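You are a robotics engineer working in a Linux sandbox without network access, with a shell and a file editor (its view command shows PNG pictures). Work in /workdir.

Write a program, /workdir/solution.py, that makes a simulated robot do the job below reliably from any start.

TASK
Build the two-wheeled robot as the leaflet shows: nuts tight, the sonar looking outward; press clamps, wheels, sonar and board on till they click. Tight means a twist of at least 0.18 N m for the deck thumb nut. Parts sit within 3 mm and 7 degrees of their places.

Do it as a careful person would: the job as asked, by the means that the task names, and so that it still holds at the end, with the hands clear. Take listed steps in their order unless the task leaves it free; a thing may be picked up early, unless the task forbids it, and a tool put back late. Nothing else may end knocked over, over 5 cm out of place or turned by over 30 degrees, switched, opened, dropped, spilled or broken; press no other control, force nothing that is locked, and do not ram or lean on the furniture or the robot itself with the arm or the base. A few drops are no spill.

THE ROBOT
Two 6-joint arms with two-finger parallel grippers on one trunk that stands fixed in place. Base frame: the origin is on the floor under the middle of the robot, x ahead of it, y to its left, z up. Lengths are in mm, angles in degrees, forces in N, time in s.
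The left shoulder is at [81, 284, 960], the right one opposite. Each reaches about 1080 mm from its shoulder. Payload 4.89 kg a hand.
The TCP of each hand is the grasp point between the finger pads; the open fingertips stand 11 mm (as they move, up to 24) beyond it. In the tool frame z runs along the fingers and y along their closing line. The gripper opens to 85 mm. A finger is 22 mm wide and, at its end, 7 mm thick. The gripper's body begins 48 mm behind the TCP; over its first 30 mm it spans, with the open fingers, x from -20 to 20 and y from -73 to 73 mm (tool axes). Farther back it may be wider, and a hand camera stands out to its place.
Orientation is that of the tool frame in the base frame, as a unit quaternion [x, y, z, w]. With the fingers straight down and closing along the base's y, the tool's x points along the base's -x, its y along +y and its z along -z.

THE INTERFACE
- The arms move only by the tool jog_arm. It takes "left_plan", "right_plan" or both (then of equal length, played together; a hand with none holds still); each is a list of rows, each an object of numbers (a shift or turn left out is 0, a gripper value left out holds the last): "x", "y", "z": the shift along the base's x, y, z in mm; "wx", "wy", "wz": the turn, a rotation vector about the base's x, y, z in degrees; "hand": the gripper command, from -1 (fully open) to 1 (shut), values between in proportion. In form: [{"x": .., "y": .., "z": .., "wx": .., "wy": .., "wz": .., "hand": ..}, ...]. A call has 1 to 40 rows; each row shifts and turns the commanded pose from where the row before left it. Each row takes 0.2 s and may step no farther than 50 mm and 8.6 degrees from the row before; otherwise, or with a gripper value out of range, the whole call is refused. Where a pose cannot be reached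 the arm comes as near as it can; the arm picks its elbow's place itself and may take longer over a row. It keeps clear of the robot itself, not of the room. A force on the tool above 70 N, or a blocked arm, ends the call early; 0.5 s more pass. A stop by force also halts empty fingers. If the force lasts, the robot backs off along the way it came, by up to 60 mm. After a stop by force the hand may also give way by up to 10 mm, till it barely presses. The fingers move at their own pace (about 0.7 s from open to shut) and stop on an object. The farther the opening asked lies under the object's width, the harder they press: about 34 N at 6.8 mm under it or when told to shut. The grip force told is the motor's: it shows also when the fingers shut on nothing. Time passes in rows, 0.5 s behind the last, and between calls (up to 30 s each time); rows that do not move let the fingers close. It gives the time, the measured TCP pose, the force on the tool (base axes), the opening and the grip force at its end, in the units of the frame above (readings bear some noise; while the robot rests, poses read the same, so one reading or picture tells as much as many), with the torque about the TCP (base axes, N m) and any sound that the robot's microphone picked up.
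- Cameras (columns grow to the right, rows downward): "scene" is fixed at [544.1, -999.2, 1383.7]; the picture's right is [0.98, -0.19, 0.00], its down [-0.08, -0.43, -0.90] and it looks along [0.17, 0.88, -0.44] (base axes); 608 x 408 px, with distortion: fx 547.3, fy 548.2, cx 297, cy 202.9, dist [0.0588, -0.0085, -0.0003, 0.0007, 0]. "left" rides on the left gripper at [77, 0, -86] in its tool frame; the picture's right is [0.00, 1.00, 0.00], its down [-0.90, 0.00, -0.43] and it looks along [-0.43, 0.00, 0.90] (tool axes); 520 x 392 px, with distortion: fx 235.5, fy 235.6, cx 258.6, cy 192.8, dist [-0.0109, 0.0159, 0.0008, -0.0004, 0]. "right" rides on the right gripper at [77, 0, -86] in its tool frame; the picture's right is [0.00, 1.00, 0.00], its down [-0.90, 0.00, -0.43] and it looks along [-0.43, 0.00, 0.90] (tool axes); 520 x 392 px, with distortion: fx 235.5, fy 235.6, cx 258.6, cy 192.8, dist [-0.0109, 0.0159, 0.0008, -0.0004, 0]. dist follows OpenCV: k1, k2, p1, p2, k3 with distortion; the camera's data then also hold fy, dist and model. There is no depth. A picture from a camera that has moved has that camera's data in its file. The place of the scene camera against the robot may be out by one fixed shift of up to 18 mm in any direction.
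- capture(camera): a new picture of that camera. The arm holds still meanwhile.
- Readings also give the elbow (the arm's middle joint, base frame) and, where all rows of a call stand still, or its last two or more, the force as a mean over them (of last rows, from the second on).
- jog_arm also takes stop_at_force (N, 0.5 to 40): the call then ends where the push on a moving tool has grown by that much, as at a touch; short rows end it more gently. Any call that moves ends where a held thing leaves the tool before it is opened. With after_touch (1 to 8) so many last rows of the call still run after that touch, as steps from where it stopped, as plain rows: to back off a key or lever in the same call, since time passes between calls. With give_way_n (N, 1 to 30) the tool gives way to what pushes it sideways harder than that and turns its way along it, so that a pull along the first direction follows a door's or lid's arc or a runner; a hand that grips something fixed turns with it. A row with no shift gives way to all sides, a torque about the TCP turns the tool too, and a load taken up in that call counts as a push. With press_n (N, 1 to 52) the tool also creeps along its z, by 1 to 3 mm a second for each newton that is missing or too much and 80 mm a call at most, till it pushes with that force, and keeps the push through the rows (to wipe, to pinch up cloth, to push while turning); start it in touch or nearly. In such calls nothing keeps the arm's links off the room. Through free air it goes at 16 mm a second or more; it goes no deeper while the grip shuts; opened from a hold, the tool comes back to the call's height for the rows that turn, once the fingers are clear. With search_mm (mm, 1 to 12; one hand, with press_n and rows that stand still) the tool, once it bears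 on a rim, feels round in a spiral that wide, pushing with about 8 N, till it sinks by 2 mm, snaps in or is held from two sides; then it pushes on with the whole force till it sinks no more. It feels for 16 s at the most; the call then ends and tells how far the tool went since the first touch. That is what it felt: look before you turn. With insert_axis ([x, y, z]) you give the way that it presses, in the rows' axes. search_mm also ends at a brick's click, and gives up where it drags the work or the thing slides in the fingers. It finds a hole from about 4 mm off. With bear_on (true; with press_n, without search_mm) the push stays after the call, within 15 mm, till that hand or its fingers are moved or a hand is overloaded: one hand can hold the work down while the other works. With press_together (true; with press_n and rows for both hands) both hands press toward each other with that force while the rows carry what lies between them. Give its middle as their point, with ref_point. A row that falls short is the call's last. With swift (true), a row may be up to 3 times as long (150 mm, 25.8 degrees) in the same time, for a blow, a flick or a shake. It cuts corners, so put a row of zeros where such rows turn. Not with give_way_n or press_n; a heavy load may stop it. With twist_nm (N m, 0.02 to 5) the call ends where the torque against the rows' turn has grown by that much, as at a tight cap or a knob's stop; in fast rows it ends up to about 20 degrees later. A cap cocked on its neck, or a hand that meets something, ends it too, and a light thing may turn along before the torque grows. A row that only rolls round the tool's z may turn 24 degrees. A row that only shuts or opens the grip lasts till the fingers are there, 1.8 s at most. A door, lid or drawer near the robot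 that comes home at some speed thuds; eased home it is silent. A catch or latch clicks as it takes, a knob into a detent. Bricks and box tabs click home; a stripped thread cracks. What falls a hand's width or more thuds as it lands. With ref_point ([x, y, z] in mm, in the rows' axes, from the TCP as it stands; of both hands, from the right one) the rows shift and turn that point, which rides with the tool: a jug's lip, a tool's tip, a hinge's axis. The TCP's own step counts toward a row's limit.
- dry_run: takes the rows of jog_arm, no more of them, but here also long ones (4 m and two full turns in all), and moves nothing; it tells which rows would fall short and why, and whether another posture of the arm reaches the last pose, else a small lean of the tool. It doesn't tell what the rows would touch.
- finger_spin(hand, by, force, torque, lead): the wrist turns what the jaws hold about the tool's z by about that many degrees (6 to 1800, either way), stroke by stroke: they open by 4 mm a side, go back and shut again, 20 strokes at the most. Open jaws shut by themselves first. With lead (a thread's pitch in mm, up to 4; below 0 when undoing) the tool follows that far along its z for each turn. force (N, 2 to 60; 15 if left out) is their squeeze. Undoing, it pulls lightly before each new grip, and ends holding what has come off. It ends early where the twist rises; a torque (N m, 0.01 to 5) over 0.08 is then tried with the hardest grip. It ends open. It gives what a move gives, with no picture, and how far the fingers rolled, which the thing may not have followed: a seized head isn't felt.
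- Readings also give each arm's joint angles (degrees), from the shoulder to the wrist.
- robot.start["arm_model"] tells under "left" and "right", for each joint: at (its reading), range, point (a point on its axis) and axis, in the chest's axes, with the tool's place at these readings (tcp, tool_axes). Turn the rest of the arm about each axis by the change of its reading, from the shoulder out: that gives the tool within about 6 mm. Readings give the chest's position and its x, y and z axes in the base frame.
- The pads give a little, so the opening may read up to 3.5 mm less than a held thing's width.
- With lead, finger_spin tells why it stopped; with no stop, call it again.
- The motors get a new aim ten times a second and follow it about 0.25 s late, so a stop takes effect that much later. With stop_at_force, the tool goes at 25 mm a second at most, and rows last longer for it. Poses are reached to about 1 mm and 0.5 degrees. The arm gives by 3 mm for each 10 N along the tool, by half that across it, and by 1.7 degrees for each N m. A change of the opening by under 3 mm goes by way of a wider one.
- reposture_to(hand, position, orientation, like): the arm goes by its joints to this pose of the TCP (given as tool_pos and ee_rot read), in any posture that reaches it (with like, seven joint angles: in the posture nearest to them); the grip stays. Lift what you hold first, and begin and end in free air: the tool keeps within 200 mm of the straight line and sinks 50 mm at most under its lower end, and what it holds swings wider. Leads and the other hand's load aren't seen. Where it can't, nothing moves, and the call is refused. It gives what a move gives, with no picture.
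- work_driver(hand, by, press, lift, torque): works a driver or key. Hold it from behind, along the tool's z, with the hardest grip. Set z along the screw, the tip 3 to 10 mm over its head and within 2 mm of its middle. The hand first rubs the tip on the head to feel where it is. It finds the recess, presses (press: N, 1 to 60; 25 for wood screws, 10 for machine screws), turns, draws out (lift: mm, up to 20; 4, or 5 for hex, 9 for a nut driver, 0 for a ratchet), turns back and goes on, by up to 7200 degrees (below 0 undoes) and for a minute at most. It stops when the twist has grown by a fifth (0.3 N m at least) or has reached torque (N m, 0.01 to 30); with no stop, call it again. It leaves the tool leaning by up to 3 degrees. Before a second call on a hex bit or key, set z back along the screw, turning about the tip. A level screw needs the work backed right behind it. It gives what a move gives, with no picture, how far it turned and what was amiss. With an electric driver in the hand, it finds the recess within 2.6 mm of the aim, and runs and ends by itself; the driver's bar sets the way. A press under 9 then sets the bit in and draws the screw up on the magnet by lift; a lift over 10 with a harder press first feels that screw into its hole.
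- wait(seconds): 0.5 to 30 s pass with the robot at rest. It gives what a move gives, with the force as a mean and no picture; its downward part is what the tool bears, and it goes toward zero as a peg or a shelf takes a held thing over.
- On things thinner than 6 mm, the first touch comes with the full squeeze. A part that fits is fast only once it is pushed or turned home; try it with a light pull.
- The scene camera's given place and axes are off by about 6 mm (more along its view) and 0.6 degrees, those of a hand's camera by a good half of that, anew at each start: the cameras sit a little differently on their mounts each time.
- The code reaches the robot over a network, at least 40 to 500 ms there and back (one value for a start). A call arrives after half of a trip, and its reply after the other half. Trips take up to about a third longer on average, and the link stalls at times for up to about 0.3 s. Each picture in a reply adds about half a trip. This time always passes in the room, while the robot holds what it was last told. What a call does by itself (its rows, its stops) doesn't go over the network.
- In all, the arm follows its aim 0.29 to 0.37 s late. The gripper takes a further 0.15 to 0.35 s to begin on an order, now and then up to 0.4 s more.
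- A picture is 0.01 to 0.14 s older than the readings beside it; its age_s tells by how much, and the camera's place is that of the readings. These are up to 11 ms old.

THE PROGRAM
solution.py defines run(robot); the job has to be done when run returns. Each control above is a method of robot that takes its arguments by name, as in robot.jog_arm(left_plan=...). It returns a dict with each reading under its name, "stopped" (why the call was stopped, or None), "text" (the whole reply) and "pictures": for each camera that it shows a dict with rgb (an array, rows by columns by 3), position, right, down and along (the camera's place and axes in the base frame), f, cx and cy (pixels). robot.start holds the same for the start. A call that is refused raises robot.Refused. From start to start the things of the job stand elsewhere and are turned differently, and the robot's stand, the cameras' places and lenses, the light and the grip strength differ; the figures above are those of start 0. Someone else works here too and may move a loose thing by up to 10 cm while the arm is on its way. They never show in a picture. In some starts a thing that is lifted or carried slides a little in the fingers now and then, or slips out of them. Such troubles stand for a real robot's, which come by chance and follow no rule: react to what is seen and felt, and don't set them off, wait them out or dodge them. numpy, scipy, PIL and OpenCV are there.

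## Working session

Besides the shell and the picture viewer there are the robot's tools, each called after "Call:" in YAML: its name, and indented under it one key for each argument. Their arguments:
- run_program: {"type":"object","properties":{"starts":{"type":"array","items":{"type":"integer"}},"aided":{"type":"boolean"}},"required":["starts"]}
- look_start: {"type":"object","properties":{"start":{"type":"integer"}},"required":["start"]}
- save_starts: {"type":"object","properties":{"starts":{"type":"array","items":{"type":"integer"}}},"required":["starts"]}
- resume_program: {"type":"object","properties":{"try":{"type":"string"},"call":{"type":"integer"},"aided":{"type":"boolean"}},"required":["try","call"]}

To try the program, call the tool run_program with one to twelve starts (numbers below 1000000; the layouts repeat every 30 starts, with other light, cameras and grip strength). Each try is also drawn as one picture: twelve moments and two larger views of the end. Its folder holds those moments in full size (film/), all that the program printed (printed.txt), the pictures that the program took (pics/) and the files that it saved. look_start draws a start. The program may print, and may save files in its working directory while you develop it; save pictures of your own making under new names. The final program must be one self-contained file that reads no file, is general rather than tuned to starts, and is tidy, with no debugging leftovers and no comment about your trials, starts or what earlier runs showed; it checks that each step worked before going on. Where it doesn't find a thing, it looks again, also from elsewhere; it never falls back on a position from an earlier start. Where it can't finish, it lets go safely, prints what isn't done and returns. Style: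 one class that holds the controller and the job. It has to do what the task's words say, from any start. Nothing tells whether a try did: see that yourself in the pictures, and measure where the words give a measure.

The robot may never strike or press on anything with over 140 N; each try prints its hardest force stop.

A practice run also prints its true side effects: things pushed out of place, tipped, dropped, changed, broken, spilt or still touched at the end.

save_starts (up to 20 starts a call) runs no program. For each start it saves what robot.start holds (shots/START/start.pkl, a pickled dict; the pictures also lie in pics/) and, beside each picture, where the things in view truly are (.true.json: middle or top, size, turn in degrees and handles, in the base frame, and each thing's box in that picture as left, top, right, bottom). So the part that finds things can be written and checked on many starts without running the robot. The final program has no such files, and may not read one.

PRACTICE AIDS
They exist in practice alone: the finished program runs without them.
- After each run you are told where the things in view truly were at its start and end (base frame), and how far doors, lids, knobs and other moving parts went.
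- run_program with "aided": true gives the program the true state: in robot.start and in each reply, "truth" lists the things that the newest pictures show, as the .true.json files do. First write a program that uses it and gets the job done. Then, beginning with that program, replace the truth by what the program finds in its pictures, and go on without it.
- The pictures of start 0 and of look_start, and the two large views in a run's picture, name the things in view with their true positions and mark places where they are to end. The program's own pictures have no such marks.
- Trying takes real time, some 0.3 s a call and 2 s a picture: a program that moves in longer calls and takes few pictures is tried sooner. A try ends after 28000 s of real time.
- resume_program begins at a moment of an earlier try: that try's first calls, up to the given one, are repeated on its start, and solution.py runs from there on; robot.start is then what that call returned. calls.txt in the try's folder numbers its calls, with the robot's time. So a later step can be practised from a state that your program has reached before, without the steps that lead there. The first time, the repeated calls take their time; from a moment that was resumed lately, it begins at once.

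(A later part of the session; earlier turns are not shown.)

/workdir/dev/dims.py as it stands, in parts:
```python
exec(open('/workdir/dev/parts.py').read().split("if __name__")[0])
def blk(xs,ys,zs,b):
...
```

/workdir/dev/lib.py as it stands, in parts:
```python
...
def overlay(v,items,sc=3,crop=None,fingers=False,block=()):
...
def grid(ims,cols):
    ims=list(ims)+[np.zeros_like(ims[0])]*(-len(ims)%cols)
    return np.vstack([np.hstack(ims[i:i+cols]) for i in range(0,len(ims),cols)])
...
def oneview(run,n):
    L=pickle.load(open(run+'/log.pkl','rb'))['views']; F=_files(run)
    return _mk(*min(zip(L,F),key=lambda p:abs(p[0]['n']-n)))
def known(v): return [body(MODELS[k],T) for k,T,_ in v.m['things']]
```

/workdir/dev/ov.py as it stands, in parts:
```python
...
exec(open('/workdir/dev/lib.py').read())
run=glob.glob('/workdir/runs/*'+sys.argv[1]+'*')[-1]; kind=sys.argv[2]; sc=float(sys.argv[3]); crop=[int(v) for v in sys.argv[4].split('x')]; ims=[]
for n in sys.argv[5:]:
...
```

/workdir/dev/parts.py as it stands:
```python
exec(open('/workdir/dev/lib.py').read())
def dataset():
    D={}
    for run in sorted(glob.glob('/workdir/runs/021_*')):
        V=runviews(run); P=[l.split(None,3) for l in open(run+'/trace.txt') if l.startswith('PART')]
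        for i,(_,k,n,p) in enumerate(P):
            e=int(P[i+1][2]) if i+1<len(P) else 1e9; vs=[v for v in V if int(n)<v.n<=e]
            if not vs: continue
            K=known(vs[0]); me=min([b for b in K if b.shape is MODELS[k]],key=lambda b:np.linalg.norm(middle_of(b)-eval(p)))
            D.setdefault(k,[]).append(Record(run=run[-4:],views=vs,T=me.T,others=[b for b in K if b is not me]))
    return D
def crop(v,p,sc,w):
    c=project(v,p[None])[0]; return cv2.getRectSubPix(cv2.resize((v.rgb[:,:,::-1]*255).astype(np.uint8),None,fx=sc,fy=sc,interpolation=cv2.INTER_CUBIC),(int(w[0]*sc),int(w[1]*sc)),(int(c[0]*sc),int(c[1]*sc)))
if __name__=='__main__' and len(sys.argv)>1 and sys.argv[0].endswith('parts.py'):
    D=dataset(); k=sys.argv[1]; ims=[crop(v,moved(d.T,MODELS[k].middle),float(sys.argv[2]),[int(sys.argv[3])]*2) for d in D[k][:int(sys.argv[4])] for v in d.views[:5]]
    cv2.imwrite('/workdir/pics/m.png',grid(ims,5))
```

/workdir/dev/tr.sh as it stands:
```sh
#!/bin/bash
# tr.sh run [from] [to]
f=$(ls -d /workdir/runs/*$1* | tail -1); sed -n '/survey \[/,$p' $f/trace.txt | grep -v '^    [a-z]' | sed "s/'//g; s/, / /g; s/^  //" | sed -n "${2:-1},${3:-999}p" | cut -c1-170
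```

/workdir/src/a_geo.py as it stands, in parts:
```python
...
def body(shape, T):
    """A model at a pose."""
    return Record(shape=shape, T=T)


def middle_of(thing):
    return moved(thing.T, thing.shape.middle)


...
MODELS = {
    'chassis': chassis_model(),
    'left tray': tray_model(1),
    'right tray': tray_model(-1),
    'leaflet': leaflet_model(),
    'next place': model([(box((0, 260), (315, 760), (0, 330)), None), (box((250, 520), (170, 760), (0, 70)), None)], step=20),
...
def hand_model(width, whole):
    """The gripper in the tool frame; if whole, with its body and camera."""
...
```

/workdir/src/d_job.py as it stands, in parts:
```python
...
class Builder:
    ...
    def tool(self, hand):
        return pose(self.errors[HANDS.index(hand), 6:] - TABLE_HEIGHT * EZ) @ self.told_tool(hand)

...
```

```bash
cd /workdir; head -12 runs/022_start1021/trace.txt | cut -c1-150; head -8 runs/022_start1026/trace.txt| cut -c1-150; dev/tr.sh 022_start1021 | grep -v "refine\|chassis True" | cut -c1-140
```

```text
t0 #0 survey 
  #63 search chassis 16 None
  #106 search chassis 12 None
  #106 SETBACK the chassis is not to be seen
t175 #106 survey 
  #172 search chassis 16 None
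  #218 search chassis 12 ('0.49', '[729.0 -123.9 -0.1|3.3 0.5 -179.6]')
  #243 search deck 16 ('0.89', '[562.6 -43.5 -0.3|-0.1 -0.2 137.6]')
  #243 search battery 16 ('0.78', '[527.6 171.3 10.4|-0.7 1.3 177.7]')
  #243 search board 16 ('0.76', '[923.8 -387.1 -0.9|0.2 -0.1 -96.5]')
  #243 search sonar 16 ('0.85', '[528.2 -318.4 11.2|-99.7 88.6 80.6]')
  #243 search wheel 16 ('0.86', '[625.4 -375.3 29.8|-0.6 0.3 179.9]')
t0 #0 survey 
  #49 search chassis 16 None
  #85 search chassis 12 None
  #85 SETBACK the chassis is not to be seen
t139 #85 survey 
  #137 search chassis 16 None
  #176 search chassis 12 None
  #176 SETBACK the chassis is not to be seen
t428 survey [[0.5 -0.9 7.0 0.3 0.1 -0.3 -0.4 -0.2 -0.2] [-0.5 1.9 -0.8 -0.4 0.3 -0.0 0.4 0.2 0.6]] [688. -81.   0.]
t428 #243 prepare 
#251 pick deck left w38 g0.0 cost1.0 lean 0>0 roll -11>-6 open 54>48
#263 put [608.3 339.1 0.0|0.0 0.0 0.0]
#267 hold [0.0 0.0 0.0] [0.0 0.0 0.0] 0.65 truth[-0.3 0.1 0.4]
#269 feel 3.6 [0.9 -0.9 3.5] [0.2 -0.2 -0.2] [0.05 0.05 -0.06] True 38.6
#279 pick chassis right w6 g0.0 cost1.4 lean 0>0 roll 76>69 open 22>16
#286 put [609.3 -80.9 0.0|0.0 0.0 180.0]
#290 hold [0.0 0.0 0.0] [0.0 0.0 0.0] 0.61 truth[-0.2 0.1 -0.2]
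#294 feel 4.0 [-0.6 -0.3 4.0] [-0.1 0.2 0.8] [0.0 0.02 -0.01] True 5.8
t553 #302 do_step battery
#309 pick battery left w50 g0.0 cost1.1 lean 0>0 roll 11>31 open 66>60
#319 hold [0.02 0.14 0.54] [-0.0 -0.8 0.0] 0.78 truth[-0.3 0.6 -0.5]
#321 feel 2.0 [-0.8 -0.4 2.0] [-0.4 -0.8 0.1] [0.06 -0.01 0.01] True 50.0
t594 #324 do_step motor
#332 pick motor right w20 g0.0 cost3.3 lean 0>0 roll 87>74 open 36>26
#344 hold [0.0 0.0 0.0] [0.0 0.0 0.0] 0.78 truth[-0.6 1.1 -0.5]
#348 feel 3.1 [0.6 0.7 3.1] [-0.3 -1.6 0.0] [-0.01 0.02 -0.02] True 20.2
t643 #353 do_step motor
#362 pick motor left w20 g0.0 cost3.2 lean 0>0 roll -72>-60 open 36>26
#372 hold [0.0 0.0 0.0] [0.0 0.0 0.0] 0.74 truth[0.7 -0.1 0.0]
#374 feel 8.2 [1.0 1.2 8.2] [0.2 -0.2 0.4] [0.0 -0.03 -0.02] True 20.2
#376 hold [0.0 0.0 0.0] [0.0 0.0 0.0] 0.68 truth[0.5 -0.1 -0.6]
#378 feel 2.6 [0.2 -0.2 2.6] [-0.2 0.4 0.0] [0.03 0.0 -0.02] True 20.2
t696 #382 do_step clamp
#389 pick clamp right w28 g0.9 cost2.1 lean 0>0 roll -42>73 open 44>38
#396 search clamp 2 (0.77 [778.7 -317.4 18.3|-0.4 -0.8 43.2])
#402 pick clamp right w28 g0.9 cost2.2 lean 0>0 roll -44>73 open 44>38
#412 hold [0.0 0.0 0.0] [0.0 0.0 0.0] 0.55 truth[-0.3 -0.2 0.0]
#415 feel 14.4 [-0.7 -0.5 14.4] [-0.1 0.4 0.3] [-0.03 -0.01 -0.02] True 28.5
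#417 hold [0.0 0.0 0.0] [0.0 0.0 0.0] 0.61 truth[0.2 0.3 0.1]
 #419 heard snap
#419 feel 2.7 [0.3 1.0 2.7] [-0.7 -0.9 -0.8] [0.08 0.16 0.05] True 28.5
t780 #423 do_step clamp
#430 pick clamp left w28 g0.9 cost2.7 lean 0>0 roll 53>-60 open 39>38
#442 hold [0.0 0.0 0.0] [0.0 0.0 0.0] 0.61 truth[-0.4 0.5 0.2]
 #444 heard snap
#444 feel 2.1 [-0.1 0.1 2.1] [0.7 -0.1 -0.5] [-0.01 -0.18 0.0] True 28.5
t829 #446 do_step wheel
#457 pick wheel right w52 g0.0 cost1.4 lean 0>0 roll 99>75 open 68>62
#473 feel -0.1 [1.8 -0.2 -0.1] [0.2 0.3 0.5] [-0.01 -0.02 0.01] False 42.5
 #474 heard pop
#474 steady left [-2.0 -36.4 52.5|-179.7 30.1 -89.9] 28.5
#475 hold [0.0 0.0 0.0] [0.0 0.0 0.0] 0.58 truth[-0.3 0.4 -0.2]
#475 chassis False [0.00 0.00 0.00|0.0 0.0 0.0] 0.46 truth[2.2 -0.0 -0.0]
#475 SETBACK the chassis has moved
#475 put [626.1 -375.2 30.5|0.2 0.0 180.0]
 #476 heard snap
#478 hold [0.0 0.0 0.0] [0.0 0.0 0.0] 0.53 truth[-0.6 0.1 -0.1]
#480 feel 4.0 [-0.1 -1.2 4.0] [0.2 0.8 -0.2] [0.04 0.01 -0.03] True 51.3
t924 #496 do_step wheel
#502 pick wheel right w52 g0.0 cost1.4 lean 0>0 roll 99>75 open 68>62
#517 feel -1.2 [0.5 0.5 -1.2] [0.0 0.5 -0.2] [0.03 0.03 -0.04] False 42.8
#518 steady left [-0.7 -36.9 51.6|-180.0 30.3 -90.3] 28.6
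#519 hold [0.0 0.0 0.0] [0.0 0.0 0.0] 0.61 truth[-0.2 0.1 -0.8]
 #521 heard snap
#521 feel 1.7 [-0.7 -1.7 1.2] [0.2 -0.7 0.5] [-0.01 -0.02 -0.07] True 51.9
t983 #526 do_step wheel
#535 pick wheel left w52 g0.0 cost1.4 lean 0>0 roll -83>-63 open 68>62
#551 feel 0.3 [0.9 -0.6 0.3] [0.1 -0.5 -0.2] [0.02 0.02 0.01] False 65.7
#552 steady right [-0.9 63.0 38.8|180.0 20.0 90.1] 51.6
#553 hold [0.0 0.0 0.0] [0.0 0.0 0.0] 0.57 truth[0.3 0.8 -0.9]
 #555 heard snap
#555 feel 2.4 [1.4 2.4 0.8] [0.5 -0.5 0.8] [-0.03 0.02 -0.05] True 51.8
t1048 #560 do_step sonar
#567 pick sonar right w46 g0.0 cost0.8 lean 0>0 roll 4>-3 open 62>56
#574 put [622.3 -260.9 15.2|-180.0 90.0 0.0]
#577 hold [0.0 0.0 0.0] [0.0 0.0 0.0] 0.46 truth[0.5 -0.6 0.4]
#579 feel 4.4 [-0.6 -0.9 4.4] [-0.5 -0.6 -0.2] [-0.02 0.02 -0.02] True 46.2
#587 pick sonar right w46 g0.0 cost5.5 lean 50>40 roll -1>-14 open 62>56
#596 hold [0.0 0.0 0.0] [0.0 0.0 0.0] 0.19 truth[1.0 -0.5 -1.5]
#599 feel 8.3 [-0.4 -0.3 8.3] [0.3 -0.2 -1.9] [0.02 -0.02 0.03] True 45.9
#601 hold [0.0 0.0 0.0] [0.0 0.0 0.0] 0.22 truth[0.7 -0.5 -1.9]
#603 feel 8.8 [0.3 0.5 8.8] [1.1 0.2 -2.9] [0.02 -0.06 -0.04] True 45.9
#605 hold [0.0 0.0 0.0] [0.0 0.0 0.0] 0.22 truth[0.5 -0.6 -0.9]
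#607 feel 8.8 [0.2 -0.7 8.8] [0.2 0.1 -0.3] [0.02 -0.01 0.01] True 45.9
#609 hold [0.0 0.0 0.0] [0.0 0.0 0.0] 0.18 truth[0.4 -0.5 -1.1]
#611 feel 8.7 [-0.3 0.2 8.7] [0.7 -0.2 -2.0] [-0.02 -0.05 -0.03] True 45.9
#613 hold [0.0 0.0 0.0] [0.0 0.0 0.0] 0.23 truth[0.6 -0.7 -1.5]
#615 feel 9.1 [0.5 -0.1 9.1] [-0.2 -0.1 -1.8] [0.0 -0.01 0.01] True 45.9
#617 hold [0.0 0.0 0.0] [0.0 0.0 0.0] 0.20 truth[0.8 -0.3 -0.9]
#619 feel 8.7 [-0.6 1.1 8.7] [0.0 0.2 -1.8] [-0.02 -0.04 0.01] True 45.9
#621 hold [0.0 0.0 0.0] [0.0 0.0 0.0] 0.22 truth[1.1 -0.1 -1.1]
#623 feel 8.3 [0.7 -0.7 8.3] [-0.1 -0.3 -1.9] [0.05 0.0 0.04] True 45.9
#625 hold [3.48 -0.05 -2.82] [0.0 6.3 -0.0] 0.37 truth[1.6 -0.3 -5.7]
#627 feel 11.9 [-0.3 0.1 11.9] [-0.1 -0.2 -1.1] [-0.03 -0.03 -0.02] True 45.9
#629 hold [0.0 0.0 0.0] [0.0 0.0 0.0] 0.40 truth[1.9 -0.7 -5.3]
#631 feel 12.5 [0.4 -0.1 12.5] [-0.8 0.1 0.8] [-0.01 0.01 0.0] True 45.9
#633 hold [0.0 0.0 0.0] [0.0 0.0 0.0] 0.45 truth[1.8 -0.2 -5.5]
#635 feel 13.3 [-0.1 0.3 13.3] [0.0 -0.6 -0.2] [-0.02 0.03 0.05] True 45.9
#637 hold [0.0 0.0 0.0] [0.0 0.0 0.0] 0.31 truth[2.6 -0.4 -5.7]
#637 chassis False [0.00 0.00 0.00|0.0 0.0 0.0] 0.20 truth[3.6 0.9 -0.0]
#637 SETBACK the chassis has moved
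#637 put [622.2 -264.0 15.4|5.2 89.8 -173.6]
#639 hold [-3.12 -0.18 2.89] [0.0 -3.2 -0.0] 0.60 truth[0.8 -0.2 1.1]
#641 feel 4.2 [0.2 -1.1 4.2] [0.4 -0.1 0.6] [0.01 0.04 -0.04] True 45.9
t1194 #649 do_step sonar
#655 pick sonar right w46 g0.0 cost5.5 lean 50>40 roll -2>-12 open 62>56
#667 hold [0.0 0.0 0.0] [0.0 0.0 0.0] 0.28 truth[-0.4 0.1 -1.5]
#669 feel 9.0 [0.2 0.3 9.0] [0.6 0.1 -0.5] [-0.03 -0.01 0.0] True 46.1
#671 hold [-0.0 -0.18 2.66] [-0.0 4.7 0.0] 0.52 truth[1.9 0.2 0.2]
#673 feel 10.0 [0.4 -0.3 10.0] [0.1 0.4 1.2] [0.01 0.01 0.01] True 46.1
#675 hold [0.0 0.0 0.0] [0.0 0.0 0.0] 0.54 truth[1.6 0.2 1.0]
#679 feel 9.9 [-0.5 0.1 9.9] [-0.4 1.0 -0.1] [-0.02 0.02 -0.01] True 46.1
#681 hold [0.0 0.0 0.0] [0.0 0.0 0.0] 0.51 truth[1.3 0.1 1.3]
#683 feel 9.9 [0.2 0.2 9.9] [0.3 -0.2 0.6] [-0.02 0.01 0.01] True 46.1
#685 hold [-0.0 -0.06 -0.88] [-0.0 0.4 0.0] 0.63 truth[1.5 -0.4 -0.3]
#687 feel 9.6 [0.6 -0.2 9.6] [0.7 -0.2 -1.1] [-0.02 -0.01 0.03] True 46.1
#689 hold [-0.0 -0.09 0.32] [-0.0 -1.2 0.0] 0.55 truth[0.7 -0.1 0.4]
#692 feel 10.6 [0.6 0.9 10.6] [0.1 -0.1 2.6] [0.04 0.02 0.03] True 46.1
#694 hold [0.0 0.0 0.0] [0.0 0.0 0.0] 0.51 truth[1.3 0.6 0.0]
#696 feel 6.6 [-1.4 -0.7 6.6] [0.1 -0.1 -2.1] [0.03 -0.05 -0.02] True 46.1
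 #704 heard snap
#704 press True 8 5.2 [2.2 -0.2 6.3]
t1286 #708 do_step pillar
#714 pick pillar right w16 g0.0 cost0.9 lean 0>0 roll 4>-18 open 32>26
#724 hold [0.0 0.0 0.0] [0.0 0.0 0.0] 0.35 truth[-0.1 -0.0 0.5]
#726 feel 1.9 [-0.6 1.0 1.9] [0.8 0.3 -0.6] [0.0 -0.01 0.0] True 16.2
t1325 #730 do_step pillar
#739 pick pillar left w16 g0.0 cost3.2 lean 20>20 roll -19>33 open 32>26
#748 hold [-3.76 -0.18 5.39] [0.0 3.5 0.0] 0.67 truth[-5.2 -0.2 3.7]
#750 feel 46.5 [0.8 0.5 46.5] [0.2 -0.1 0.9] [-0.01 -0.02 -0.02] True 15.8
#752 hold [0.0 0.0 0.0] [0.0 0.0 0.0] 0.62 truth[-4.9 0.2 3.4]
#754 feel 46.3 [-0.4 0.1 46.3] [0.3 -1.6 -0.2] [0.01 0.0 -0.03] True 15.8
#756 hold [0.0 0.0 0.0] [0.0 0.0 0.0] 0.62 truth[-5.3 -0.1 3.3]
#758 feel 46.4 [0.1 0.3 46.4] [0.4 -0.3 0.5] [0.01 0.0 0.03] True 15.8
#760 hold [0.0 0.0 0.0] [0.0 0.0 0.0] 0.62 truth[-5.5 0.2 3.1]
#762 feel 46.3 [-0.5 -0.8 46.3] [0.8 0.8 1.2] [0.0 -0.02 0.01] True 15.8
#764 hold [0.0 0.0 0.0] [0.0 0.0 0.0] 0.59 truth[-5.0 0.2 3.7]
#766 feel 46.4 [0.4 0.3 46.4] [-0.6 -0.2 1.0] [-0.01 -0.01 0.01] True 15.8
#768 hold [0.0 0.0 0.0] [0.0 0.0 0.0] 0.63 truth[-5.2 -0.3 3.3]
#770 feel 46.3 [-0.2 0.5 46.3] [0.5 -0.4 1.3] [0.0 0.02 -0.01] True 15.8
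#772 hold [0.0 0.0 0.0] [0.0 0.0 0.0] 0.60 truth[-5.2 0.7 2.9]
#774 feel 46.2 [0.2 0.4 46.2] [0.5 -0.4 0.4] [-0.01 0.02 0.0] True 15.8
#776 hold [0.0 0.0 0.0] [0.0 0.0 0.0] 0.63 truth[-4.6 -0.0 3.2]
#778 feel 46.3 [0.4 -0.7 46.3] [-0.7 -1.0 1.3] [0.02 0.0 0.01] True 15.8
#780 hold [0.0 0.0 0.0] [0.0 0.0 0.0] 0.61 truth[-5.1 0.8 3.1]
#782 feel 46.4 [-0.1 -0.1 46.4] [0.4 -0.4 1.2] [0.04 -0.04 0.04] True 15.8
#784 hold [0.0 0.0 0.0] [0.0 0.0 0.0] 0.61 truth[-5.4 0.4 3.3]
#786 feel 46.3 [-0.4 0.7 46.3] [0.7 -0.2 1.1] [0.0 0.01 -0.01] True 15.8
#788 hold [0.0 0.0 0.0] [0.0 0.0 0.0] 0.64 truth[-4.5 0.4 3.5]
#790 feel 46.4 [0.4 -0.2 46.4] [0.2 -0.6 0.4] [0.03 0.0 0.0] True 15.8
#792 hold [0.0 0.0 0.0] [0.0 0.0 0.0] 0.54 truth[-4.8 0.6 2.9]
#794 feel 46.3 [-0.2 -0.5 46.3] [-0.2 -0.7 -0.5] [-0.02 -0.02 -0.01] True 15.8
#796 hold [0.0 0.0 0.0] [0.0 0.0 0.0] 0.62 truth[-5.1 0.4 3.0]
#799 feel 46.4 [-0.5 0.8 46.4] [-0.5 -0.1 1.0] [-0.01 -0.01 0.02] True 15.8
#801 hold [0.0 0.0 0.0] [0.0 0.0 0.0] 0.51 truth[-5.4 0.5 3.1]
#803 feel 45.6 [1.3 0.3 45.6] [-0.4 -0.4 0.4] [0.0 0.02 -0.01] True 15.8
#804 SETBACK the pillar does not go in
#804 put [774.2 314.1 16.2|0.0 0.3 166.6]
#808 hold [0.0 0.0 0.0] [0.0 0.0 0.0] 0.66 truth[-4.7 1.3 3.5]
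#810 feel 0.9 [-0.1 -0.8 0.9] [0.9 -0.6 0.2] [0.01 -0.03 -0.01] True 15.8
t1463 #822 do_step pillar
#831 pick pillar left w16 g0.0 cost3.2 lean 20>20 roll -15>33 open 32>26
#841 hold [0.0 0.0 0.0] [0.0 0.0 0.0] 0.55 truth[0.4 0.6 0.2]
#843 feel 1.7 [0.8 0.5 1.7] [-0.8 0.3 0.7] [0.04 0.03 0.04] True 16.1
t1517 #849 do_step deck
#855 pick deck left w38 g0.0 cost1.1 lean 0>0 roll -6>33 open 54>48
#866 hold [0.0 0.0 0.0] [0.0 0.0 0.0] 0.69 truth[-0.1 0.5 0.6]
#868 feel 2.1 [1.2 0.0 2.1] [0.1 -0.2 0.0] [0.0 0.03 -0.01] True 38.5
t1559 #873 do_step nut
#880 pick nut left w26 g0.0 cost1.1 lean 0>0 roll 29>5 open 42>36
#891 hold [-2.91 -0.0 1.23] [-0.0 -9.9 -0.0] 0.65 truth[-2.7 1.2 1.4]
#895 feel 5.7 [0.1 0.7 5.7] [1.0 1.5 0.8] [0.0 0.01 0.0] True 26.1
#897 hold [0.0 0.0 0.0] [0.0 0.0 0.0] 0.58 truth[-2.8 1.7 2.1]
#899 feel 5.7 [-0.1 -0.9 5.7] [0.6 0.1 1.0] [0.0 0.01 -0.02] True 26.1
#901 hold [0.0 0.0 0.0] [0.0 0.0 0.0] 0.53 truth[-1.9 1.1 2.2]
#903 feel 5.9 [-0.4 -0.1 5.9] [0.0 -0.8 -0.3] [0.0 0.0 0.01] True 26.1
#905 hold [0.0 0.0 0.0] [0.0 0.0 0.0] 0.60 truth[-2.4 1.7 1.8]
#907 feel 5.8 [0.6 0.6 5.8] [1.1 0.2 1.7] [0.0 0.0 -0.02] True 26.1
#909 hold [-0.0 0.3 1.08] [0.0 4.8 0.0] 0.65 truth[-2.2 1.6 3.7]
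#911 feel 4.6 [-1.0 -1.1 4.6] [-0.5 -0.8 0.3] [0.02 -0.02 0.0] True 26.1
#913 hold [0.0 0.0 0.0] [0.0 0.0 0.0] 0.64 truth[-2.6 1.2 3.3]
#915 feel 4.4 [0.5 0.4 4.4] [-0.7 0.2 0.2] [0.05 0.03 -0.03] True 26.1
#917 hold [0.0 0.0 0.0] [0.0 0.0 0.0] 0.63 truth[-2.4 1.6 2.6]
#919 feel 4.6 [0.0 0.2 4.6] [-0.3 -0.6 -0.7] [0.0 -0.01 -0.01] True 26.1
#921 hold [0.0 0.0 0.0] [0.0 0.0 0.0] 0.59 truth[-2.7 1.4 2.5]
#923 feel 4.5 [-0.4 0.9 4.5] [-1.0 -0.2 -0.1] [0.03 0.02 -0.01] True 26.1
#925 hold [0.0 0.0 0.0] [0.0 0.0 0.0] 0.66 truth[-2.2 1.4 2.7]
#927 feel 4.5 [0.5 -1.3 4.5] [0.2 0.2 1.1] [-0.01 0.02 0.04] True 26.1
#929 hold [0.0 0.0 0.0] [0.0 0.0 0.0] 0.63 truth[-2.3 1.7 3.2]
#931 feel 4.3 [-0.9 0.2 4.3] [-0.8 0.3 0.1] [-0.01 0.04 0.02] True 26.1
#933 hold [0.0 0.0 0.0] [0.0 0.0 0.0] 0.65 truth[-3.0 1.6 3.1]
#935 feel 4.5 [0.2 -0.3 4.5] [0.8 0.3 -0.4] [0.02 0.04 0.0] True 26.1
#937 hold [0.0 0.0 0.0] [0.0 0.0 0.0] 0.59 truth[-2.9 1.0 2.6]
#939 feel 4.6 [0.1 0.4 4.6] [0.6 -0.6 0.2] [0.01 0.0 0.0] True 26.1
#941 hold [0.0 0.0 0.0] [0.0 0.0 0.0] 0.65 truth[-2.3 1.6 3.5]
#943 feel 4.8 [-0.4 -0.0 4.8] [-0.2 0.6 1.6] [0.0 0.01 -0.01] True 26.1
#945 hold [0.0 0.0 0.0] [0.0 0.0 0.0] 0.64 truth[-2.3 1.9 3.2]
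#947 feel 0.6 [0.9 -0.3 0.6] [0.0 0.4 -1.1] [-0.01 0.02 -0.01] False 26.1
#957 steady left [0.3 -67.3 34.7|179.9 49.9 -90.2] 51.7
 #970 stopped it has come off its thread and is still held 46.0
 #970 heard pop
#975 SETBACK the nut is not tight
t1880 #984 do_step nut
#992 steady left [-1.3 -67.7 35.1|-180.0 50.2 -90.0] 51.9
 #1003 stopped it turns too hard or the strokes slip at about 0.23 N m 152.0
t2010 #1007 do_step nut
#1015 pick nut right w26 g0.0 cost1.5 lean 4>0 roll -62>11 open 42>36
#1025 hold [-3.05 -0.27 4.16] [-0.0 -4.8 -0.0] 0.65 truth[-3.6 -1.1 4.2]
#1027 feel 3.2 [0.8 0.4 3.2] [0.5 -0.5 -0.8] [0.01 0.01 -0.05] True 25.9
#1038 SETBACK the nut does not lie in its seat
t2081 #1042 do_step nut
#1046 search nut 2 None
#1059 search nut 6 (0.61 [619.8 -124.7 28.5|-95.1 -76.2 -179.2])
#1065 SETBACK the nut cannot be gripped
t2183 #1070 do_step nut
#1076 search nut 2 None
#1088 search nut 6 (0.56 [674.7 -97.3 62.6|127.8 -87.9 -96.4])
#1106 search nut 6 (0.60 [627.1 -42.6 24.7|163.3 -85.5 -72.2])
#1110 SETBACK the nut cannot be gripped
t2346 #1116 do_step nut
#1121 search nut 2 None
#1133 search nut 6 (0.58 [683.2 -98.6 38.4|-168.3 -69.7 9.1])
#1142 SETBACK the nut cannot be gripped
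t2468 #1147 do_step nut
#1152 search nut 2 None
#1165 search nut 6 (0.54 [677.6 -93.5 40.9|-46.6 -79.0 -176.4])
#1183 search nut 6 (0.58 [619.6 -124.3 27.6|147.9 -86.9 -62.3])
#1197 search nut 6 (0.72 [627.4 -43.4 25.9|170.6 -87.5 -84.0])
#1201 SETBACK the nut cannot be gripped
t2665 #1206 do_step nut
#1210 SETBACK the nut cannot be gripped
end t2711 calls 1212 pics 280 real 4623 cpu 2307
```

```bash
cd /workdir; for s in 1022 1029; do echo == $s; dev/tr.sh 022_start$s | grep -v "refine\|chassis True\|hold \[0.0 0.0 0.0\]\|search\| feel \| put " | cut -c1-120 | awk '/do_step/{printf "%s ", $0; next} {print}' | sed 's/do_step //g' | grep -v "^t[0-9]* #[0-9]* [a-z]* #[0-9]* pick [a-z]* [a-z]* w[0-9]* g0.[09] cost[0-9.]* lean 0>0"; done
```

```text
== 1022
t138 survey [[2.7 -4.1 0.8 0.1 0.4 0.1 0.2 0.5 0.4] [-1.3 -0.9 -8.1 -0.1 0.2 -0.4 -0.2 -0.5 0.9]] [632.  11.  -0.]
t138 #70 prepare 
#74 pick nut left w26 g0.0 cost1.0 lean 2>0 roll -6>-7 open 42>36
#84 hold [0.0 -0.42 -0.0] [-0.0 0.5 0.0] 0.48 truth[0.3 -0.5 0.1]
#94 pick chassis left w6 g0.0 cost1.3 lean 0>0 roll -56>-63 open 22>16
#105 hold [-0.09 -0.84 5.59] [0.0 -1.4 0.0] 0.61 truth[0.7 -0.3 -0.4]
#128 hold [0.01 -0.28 1.85] [0.0 -1.7 -0.0] 0.64 truth[-0.2 0.0 0.6]
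#151 hold [0.0 -0.69 -0.05] [-0.0 -0.1 -0.0] 0.79 truth[-0.4 0.9 -0.8]
 #175 stopped stopped in row 5 (left hand): the held thing left the tool; the commanded pose is now the measured one 
#175 SETBACK the motor slipped out of the fingers
#197 hold [0.01 -0.5 0.23] [-0.0 -0.6 -0.0] 0.78 truth[0.6 -0.6 -0.2]
#223 hold [-0.0 -0.3 -1.58] [0.0 0.2 -0.0] 0.61 truth[-0.2 0.7 -2.1]
 #233 heard snap
 #255 heard snap
#278 steady left [0.4 -37.6 53.4|179.9 29.9 -89.9] 28.3
#279 chassis False [0.00 -0.00 0.00|0.0 0.0 0.0] 0.16 truth[-0.3 0.5 -0.0]
#279 SETBACK the chassis has moved
#319 steady left [-0.6 -36.9 52.6|179.9 30.1 -90.0] 28.3
#320 chassis False [0.00 0.00 0.00|0.0 0.0 0.0] 0.32 truth[0.6 0.3 -0.0]
#320 SETBACK the chassis has moved
#358 steady left [-0.2 -36.8 52.8|179.8 29.9 -89.9] 28.4
#359 hold [-0.01 -0.34 -1.95] [0.0 -0.3 -0.0] 0.56 truth[-0.1 0.7 -2.0]
#359 chassis False [0.00 0.00 0.00|0.0 0.0 0.0] 0.15 truth[-0.1 0.4 -0.0]
#359 SETBACK the chassis has moved
#400 steady left [-0.7 -36.3 52.8|179.7 29.9 -90.2] 28.4
#401 chassis False [0.00 0.00 0.00|0.0 0.0 0.0] 0.36 truth[0.5 -0.5 -0.0]
#401 SETBACK the chassis has moved
#441 steady left [-0.8 -36.5 52.8|179.6 30.1 -90.3] 28.5
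 #455 heard pop
 #456 heard snap
#485 chassis False [0.00 0.00 0.00|0.0 0.0 0.0] 0.20 truth[-5.0 -4.3 -0.0]
#485 SETBACK the chassis has moved
#520 steady right [-1.1 62.8 37.8|-179.9 20.1 90.1] 52.7
#529 hold [0.0 -0.53 0.38] [0.0 0.1 -0.0] 0.66 truth[0.1 0.4 0.1]
 #536 heard snap
#536 press True 5 5.3 [0.4 2.1 -0.2]
t1071 #540 sonar #546 pick sonar right w46 g0.0 cost6.0 lean 40>50 roll 88>-15 open 62>56
#559 hold [-0.0 0.26 -1.82] [0.0 -1.2 0.0] 0.44 truth[-0.4 0.9 -1.6]
#599 chassis False [0.00 0.00 0.00|0.0 0.0 0.0] 0.14 truth[-1.2 -3.0 -0.0]
#599 SETBACK the chassis has moved
#603 hold [-0.0 -0.28 1.57] [0.0 0.7 -0.0] 0.72 truth[-0.0 0.2 -0.1]
t1202 #618 sonar #626 pick sonar right w46 g0.0 cost6.0 lean 40>50 roll 88>-13 open 62>56
#637 hold [3.53 0.13 5.73] [-0.0 14.4 0.0] 0.61 truth[4.3 0.9 -1.0]
#669 press False 10 2.0 [-0.2 -0.3 23.9]
#685 press False 10 1.9 [-0.9 -0.5 24.4]
#687 chassis False [0.00 0.00 0.00|0.0 0.0 0.0] 0.36 truth[-5.6 -1.3 -0.0]
#687 SETBACK the chassis has moved
#691 hold [-4.33 -0.09 0.18] [-0.0 -14.2 0.0] 0.66 truth[0.7 -3.3 -0.3]
t1343 #702 sonar #708 pick sonar right w46 g0.0 cost6.0 lean 40>50 roll 88>-13 open 62>56
#717 hold [3.6 0.06 1.15] [0.0 13.4 -0.0] 0.57 truth[4.4 0.3 -3.2]
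#725 hold [0.0 -0.02 0.54] [0.0 0.1 -0.0] 0.73 truth[4.8 1.1 -1.4]
#737 hold [-3.84 0.01 5.82] [0.0 0.3 -0.0] 0.74 truth[5.7 0.4 2.4]
#751 press False 12 4.0 [1.5 -1.3 23.4]
#771 press False 14 9.0 [0.3 0.8 10.8]
#773 chassis False [0.00 0.00 0.00|0.0 0.0 0.0] 0.31 truth[-3.3 -0.5 -0.0]
#773 SETBACK the chassis has moved
#777 hold [-4.61 -0.01 -1.91] [-0.0 -17.9 0.0] 0.67 truth[0.4 -4.7 -0.2]
t1482 #786 sonar #791 pick sonar right w46 g0.0 cost6.0 lean 40>50 roll 89>-13 open 62>56
#802 hold [3.54 0.05 1.12] [0.0 14.0 -0.0] 0.66 truth[3.7 0.9 -2.9]
#810 hold [-3.69 -0.02 5.74] [0.0 -0.2 -0.0] 0.71 truth[4.7 0.9 4.9]
#826 press False 14 10.5 [0.4 0.8 10.4]
#828 chassis False [0.00 0.00 0.00|0.0 0.0 0.0] 0.39 truth[-3.3 -0.2 -0.0]
#828 SETBACK the chassis has moved
t1587 #843 sonar #847 pick sonar right w46 g0.0 cost6.5 lean 40>50 roll 88>-13 open 62>56
#856 hold [-0.0 0.03 2.08] [0.0 1.3 -0.0] 0.47 truth[0.5 0.3 1.3]
 #866 heard snap
#866 press True 8 5.7 [-0.7 -1.3 5.5]
t1722 #913 deck #921 pick deck left w38 g0.0 cost1.6 lean 5>0 roll -10>31 open 54>48
#931 hold [0.04 -0.64 0.26] [-0.0 0.3 -0.0] 0.72 truth[0.5 -0.3 -0.0]
t1766 #936 nut #941 pick nut right w26 g0.9 cost3.6 lean 19>10 roll -27>6 open 42>36
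#967 steady left [1.1 -67.9 34.7|-179.8 50.2 -89.7] 51.7
 #979 stopped the twist at the wrist rose to the torque asked for 8.0
#984 SETBACK the nut is not tight
t2042 #990 nut #999 steady left [-1.0 -68.7 34.8|179.7 50.0 -90.2] 51.6
 #1008 stopped the twist at the wrist rose to the torque asked for 1.0
#1011 SETBACK the nut is not tight
t2108 #1017 nut #1026 steady left [-1.1 -68.0 33.7|179.9 49.9 -90.0] 51.5
 #1035 stopped the twist at the wrist rose to the torque asked for 1.0
#1038 SETBACK the nut is not tight
t2175 #1045 nut #1052 steady left [-0.8 -68.1 33.6|179.8 50.1 -90.0] 51.5
 #1061 stopped the twist at the wrist rose to the torque asked for 0.0
#1065 SETBACK the nut is not tight
t2249 #1073 nut #1081 steady left [0.5 -67.6 34.8|-179.9 50.2 -89.8] 51.6
 #1090 stopped it has come off its thread and is still held 0.0
 #1090 heard pop
#1096 SETBACK the nut is not tight
t2316 #1103 nut #1111 steady left [1.0 -69.5 34.7|-179.7 50.0 -89.7] 51.6
 #1121 stopped the twist at the wrist rose to the torque asked for 8.0
#1126 SETBACK the nut is not tight
end t2387 calls 1128 pics 218 real 2450 cpu 121
== 1029
t162 survey [[0.5 3.3 -1.1 0.3 0.4 0.0 0.6 0.2 -0.4] [2.9 1.6 -4.2 -0.1 -0.3 0.3 -0.6 -0.2 0.8]] [739. -81.   0.]
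t162 #84 prepare 
#89 pick chassis right w6 g0.0 cost1.5 lean 0>0 roll -39>71 open 22>16
t242 #107 battery #114 pick battery left w50 g0.0 cost3.0 lean 10>10 roll -75>27 open 66>60
t371 #175 clamp #181 pick clamp right w28 g0.9 cost2.7 lean 10>0 roll -10>74 open 44>38
 #192 heard snap
 #209 stopped stopped in row 17 (left hand): the held thing left the tool; the commanded pose is now the measured one 
#209 SETBACK the clamp slipped out of the fingers
t461 #216 clamp #235 pick clamp left w28 g0.0 cost5.9 lean 40>50 roll -12>105 open 44>38
 #246 heard snap
#268 steady left [-0.3 -36.1 52.4|180.0 30.0 -89.9] 28.4
#269 hold [-0.0 -0.47 0.48] [0.0 0.5 0.0] 0.62 truth[0.9 -0.4 -0.4]
#269 chassis False [0.00 0.00 0.00|0.0 0.0 0.0] 0.24 truth[-0.3 -0.5 -0.0]
#269 SETBACK the chassis has moved
#301 steady left [0.2 -36.6 52.7|-179.8 30.1 -90.0] 28.4
 #304 heard pop
#306 hold [-0.0 -0.32 0.91] [0.0 0.4 0.0] 0.68 truth[0.9 -0.4 0.0]
 #317 heard snap
#341 steady right [0.0 61.9 37.9|180.0 19.9 89.9] 51.4
 #344 heard snap
t767 #349 sonar #355 pick sonar right w46 g0.0 cost7.6 lean 40>50 roll 26>-10 open 57>56
 #378 heard snap
#378 press True 8 4.9 [-0.5 -0.1 7.0]
t891 #419 deck #427 pick deck left w38 g0.0 cost1.9 lean 7>0 roll -89>25 open 54>48
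 #437 stopped stopped in row 5 (left hand): the held thing left the tool; the commanded pose is now the measured one 
#437 SETBACK the deck slipped out of the fingers
t946 #445 deck #455 pick deck left w38 g0.0 cost1.8 lean 8>0 roll -64>26 open 54>48
#484 hold [-0.0 -0.07 -1.34] [0.0 -26.1 0.0] 0.69 truth[0.1 -0.1 -2.1]
#538 hold [2.64 0.05 -2.73] [0.0 -0.9 -0.0] 0.66 truth[0.1 -0.5 -5.0]
#541 SETBACK the left arm fell short
 #543 stopped stopped in row 9 (left hand): the force on the tool passed its limit at 85 N (the readings are from after 
#547 hold [2.24 0.08 -1.28] [0.0 0.3 0.0] 0.59 truth[1.7 -0.3 -2.3]
#557 chassis False [0.00 -0.00 0.00|0.0 0.0 0.0] 0.01 truth[-4.9 277.7 -0.0]
#619 hold [-0.0 0.04 -1.02] [0.0 -26.0 -0.0] 0.67 truth[-0.6 -0.7 -1.2]
#674 SETBACK the nut does not go in
#700 hold [-2.84 -0.0 3.11] [0.0 -8.0 -0.0] 0.68 truth[-3.2 0.1 3.1]
#764 steady right [0.4 68.1 34.8|179.9 50.1 89.8] 51.7
 #775 stopped it has come off its thread and is still held 100.0
 #775 heard pop
#779 SETBACK the nut is not tight
t1621 #786 nut #792 steady right [0.9 67.2 33.9|-179.9 49.9 90.0] 51.7
 #800 stopped the grip shut on nothing 18.0
#804 SETBACK the nut is not tight
t1683 #810 nut #816 steady right [0.0 64.9 37.4|179.9 30.0 89.7] 52.0
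 #824 stopped the grip shut on nothing 0.0
#828 SETBACK the nut is not tight
end t1739 calls 830 pics 211 real 1945 cpu 177
```

```bash
cd /workdir; export OMP_NUM_THREADS=1; cat > dev/held.py <<'EOF'
# held.py scale WxH run:n ... : overlay of the load, plain and marked
exec(open('/workdir/dev/parts.py').read().split("if __name__")[0])
sc=float(sys.argv[1]); w=[int(v) for v in sys.argv[2].split('x')]; ims=[]
for a in sys.argv[3:]:
    r,n=a.split(':'); v=oneview(glob.glob('/workdir/runs/*'+r+'*')[-1],int(n)); k,H=v.m['load']; K=known(v)
    b=min([b for b in K if b.shape is MODELS[k]],key=lambda b:np.linalg.norm(middle_of(b)-v.tool[:3,3]))
    oh=body(hand_model(round(v.m['other'][1]),True),v.m['other'][0])
    im=overlay(v,[b],sc,w,fingers=True,block=[oh]+[c for c in K if c is not b]); cv2.putText(im,a,(3,12),0,.45,(255,0,255),1); ims.append(im)
cv2.imwrite('/workdir/pics/m.png',grid(ims,int(1600//(w[0]*sc))))
EOF
python dev/held.py 3 176x130 022_start1021:596 022_start1022:559 022_start1021:724 022_start1021:748 022_start1029:484 022_start1022:279
```

```text
(no output)
```

View /workdir/pics/m.png

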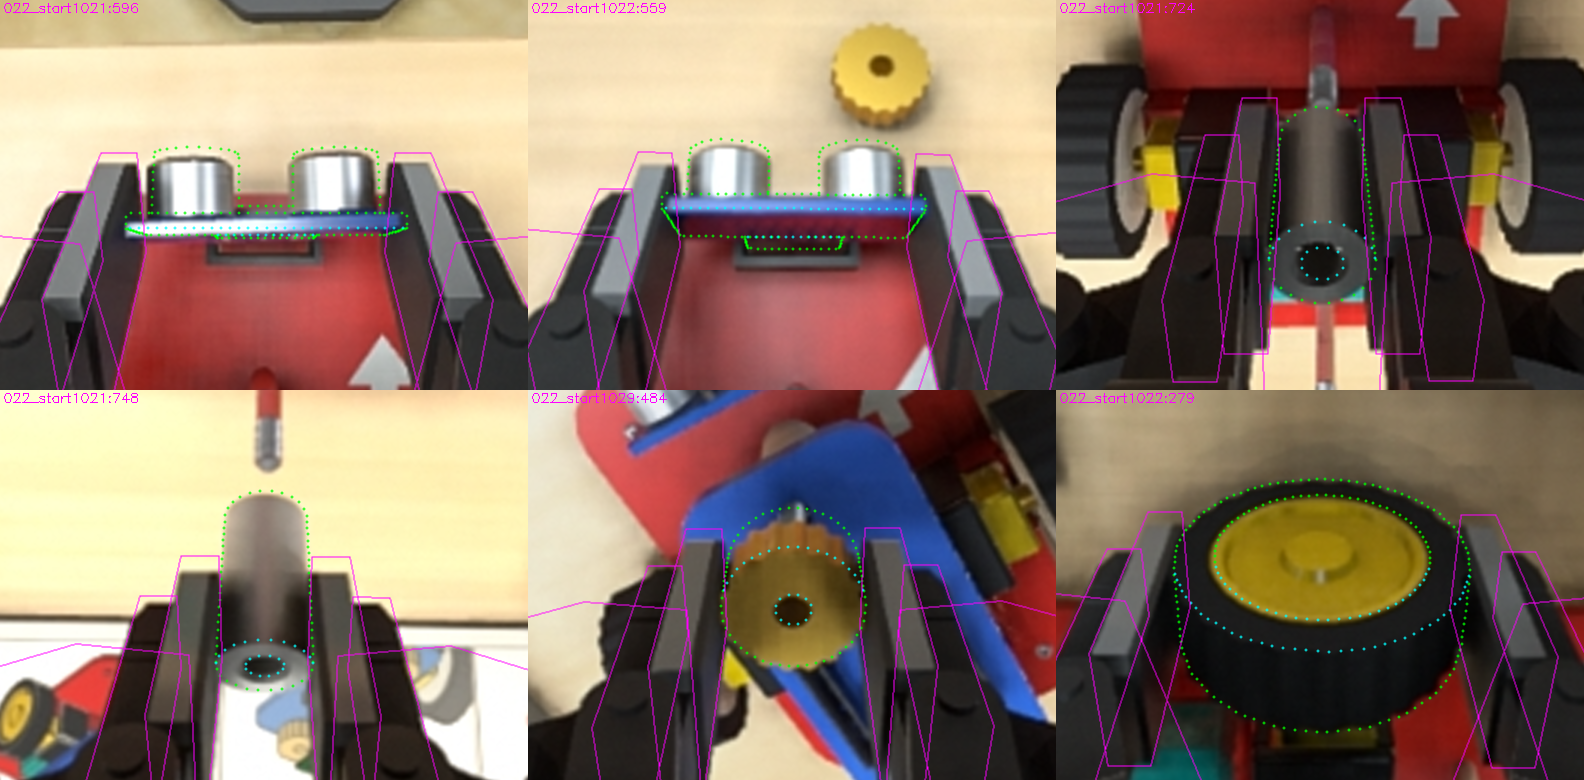

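```bash
cd /workdir; awk '/#47[0-9] /,/#557 /' runs/022_start1029/trace.txt | sed "s/'//g; s/, / /g; s/^  //" | grep "feel\|chassis\|SETB" | cut -c1-88 | awk 'NR<6 || NR>16' ; grep -n "finger_spin" -A1 runs/022_start1022/calls.txt | cut -c1-260 | head -8; grep "#9[67][0-9] " runs/022_start1022/trace.txt | cut -c1-150
```

```text
#484 chassis True [-0.14 0.26 0.00|0.0 0.0 0.1] 0.81 truth[-0.0 -0.4 -0.0]
#487 feel 10.6 [-1.0 0.9 10.5] [0.9 -1.5 1.9] [0.01 -0.01 0.02] True 25.8
#489 chassis True [1.04 -0.21 -0.00|-0.0 -0.0 -0.1] 0.81 truth[-1.0 0.4 0.0]
#491 feel 10.3 [-0.7 1.0 10.3] [-0.5 -0.5 0.2] [-0.02 0.0 -0.01] True 25.8
#493 chassis True [0.42 0.13 0.00|-0.0 -0.0 -0.0] 0.81 truth[-0.5 0.5 -0.0]
#517 chassis True [-0.08 0.28 -0.00|0.0 0.0 -0.1] 0.81 truth[-0.1 -0.0 0.0]
#519 feel 10.1 [0.9 0.2 10.1] [-0.4 -0.2 0.1] [0.01 -0.03 -0.02] True 25.8
#521 chassis True [0.01 -0.10 0.00|-0.0 -0.0 -0.0] 0.80 truth[-0.1 -0.1 -0.0]
#524 feel 9.5 [-0.8 0.7 9.5] [1.1 -0.3 1.2] [-0.04 0.0 -0.01] True 25.8
#526 chassis True [-0.09 0.06 -0.00|0.0 0.0 -0.0] 0.80 truth[-0.2 -0.1 0.0]
#528 feel 9.7 [-0.8 0.6 9.7] [-0.6 -0.5 -0.2] [0.0 -0.03 0.01] True 25.8
#530 chassis True [-0.11 -0.36 0.00|0.0 0.0 0.1] 0.79 truth[-0.3 -0.4 0.0]
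#532 feel 9.7 [0.8 -0.5 9.7] [0.2 -0.1 1.0] [-0.03 0.0 -0.01] True 25.8
#534 chassis True [0.23 0.06 0.00|0.0 -0.0 -0.1] 0.79 truth[-0.1 -0.3 -0.0]
#536 feel 10.0 [0.5 -0.2 10.0] [0.1 -0.2 0.5] [0.04 0.02 0.0] True 25.8
#538 chassis True [0.19 0.06 -0.00|-0.0 0.0 0.1] 0.81 truth[-0.9 -0.3 -0.0]
#541 SETBACK the left arm fell short
#549 feel 11.6 [-0.7 0.1 11.6] [0.2 0.8 0.6] [0.02 0.0 -0.02] True 25.7
#557 chassis False [0.00 -0.00 0.00|0.0 0.0 0.0] 0.01 truth[-4.9 277.7 -0.0]
976:976 1898.5 s finger_spin
977:977 1952.5 s finger_spin
978:978 2007.2 s finger_spin
979:979 2021.5 s finger_spin
980-980 2022.8 s jog_arm
--
1008:1008 2089.4 s finger_spin
1009-1009 2090.8 s jog_arm
  #963 chassis True [0.05 1.81 0.00|-0.0 -0.0 0.2] 0.63 truth[0.5, 1.2, -0.0]
  #967 steady left [1.1 -67.9 34.7|-179.8 50.2 -89.7] 51.7
  #971 chassis True [0.90 -1.11 -0.00|0.0 0.0 0.3] 0.77 truth[0.5, 0.2, 0.0]
   #979 stopped the twist at the wrist rose to the torque asked for 8.0
```

```bash
cd /workdir; export OMP_NUM_THREADS=1; python dev/held.py 2 266x170 022_start1029:530 022_start1029:534 022_start1029:538
```

```text
(no output)
```

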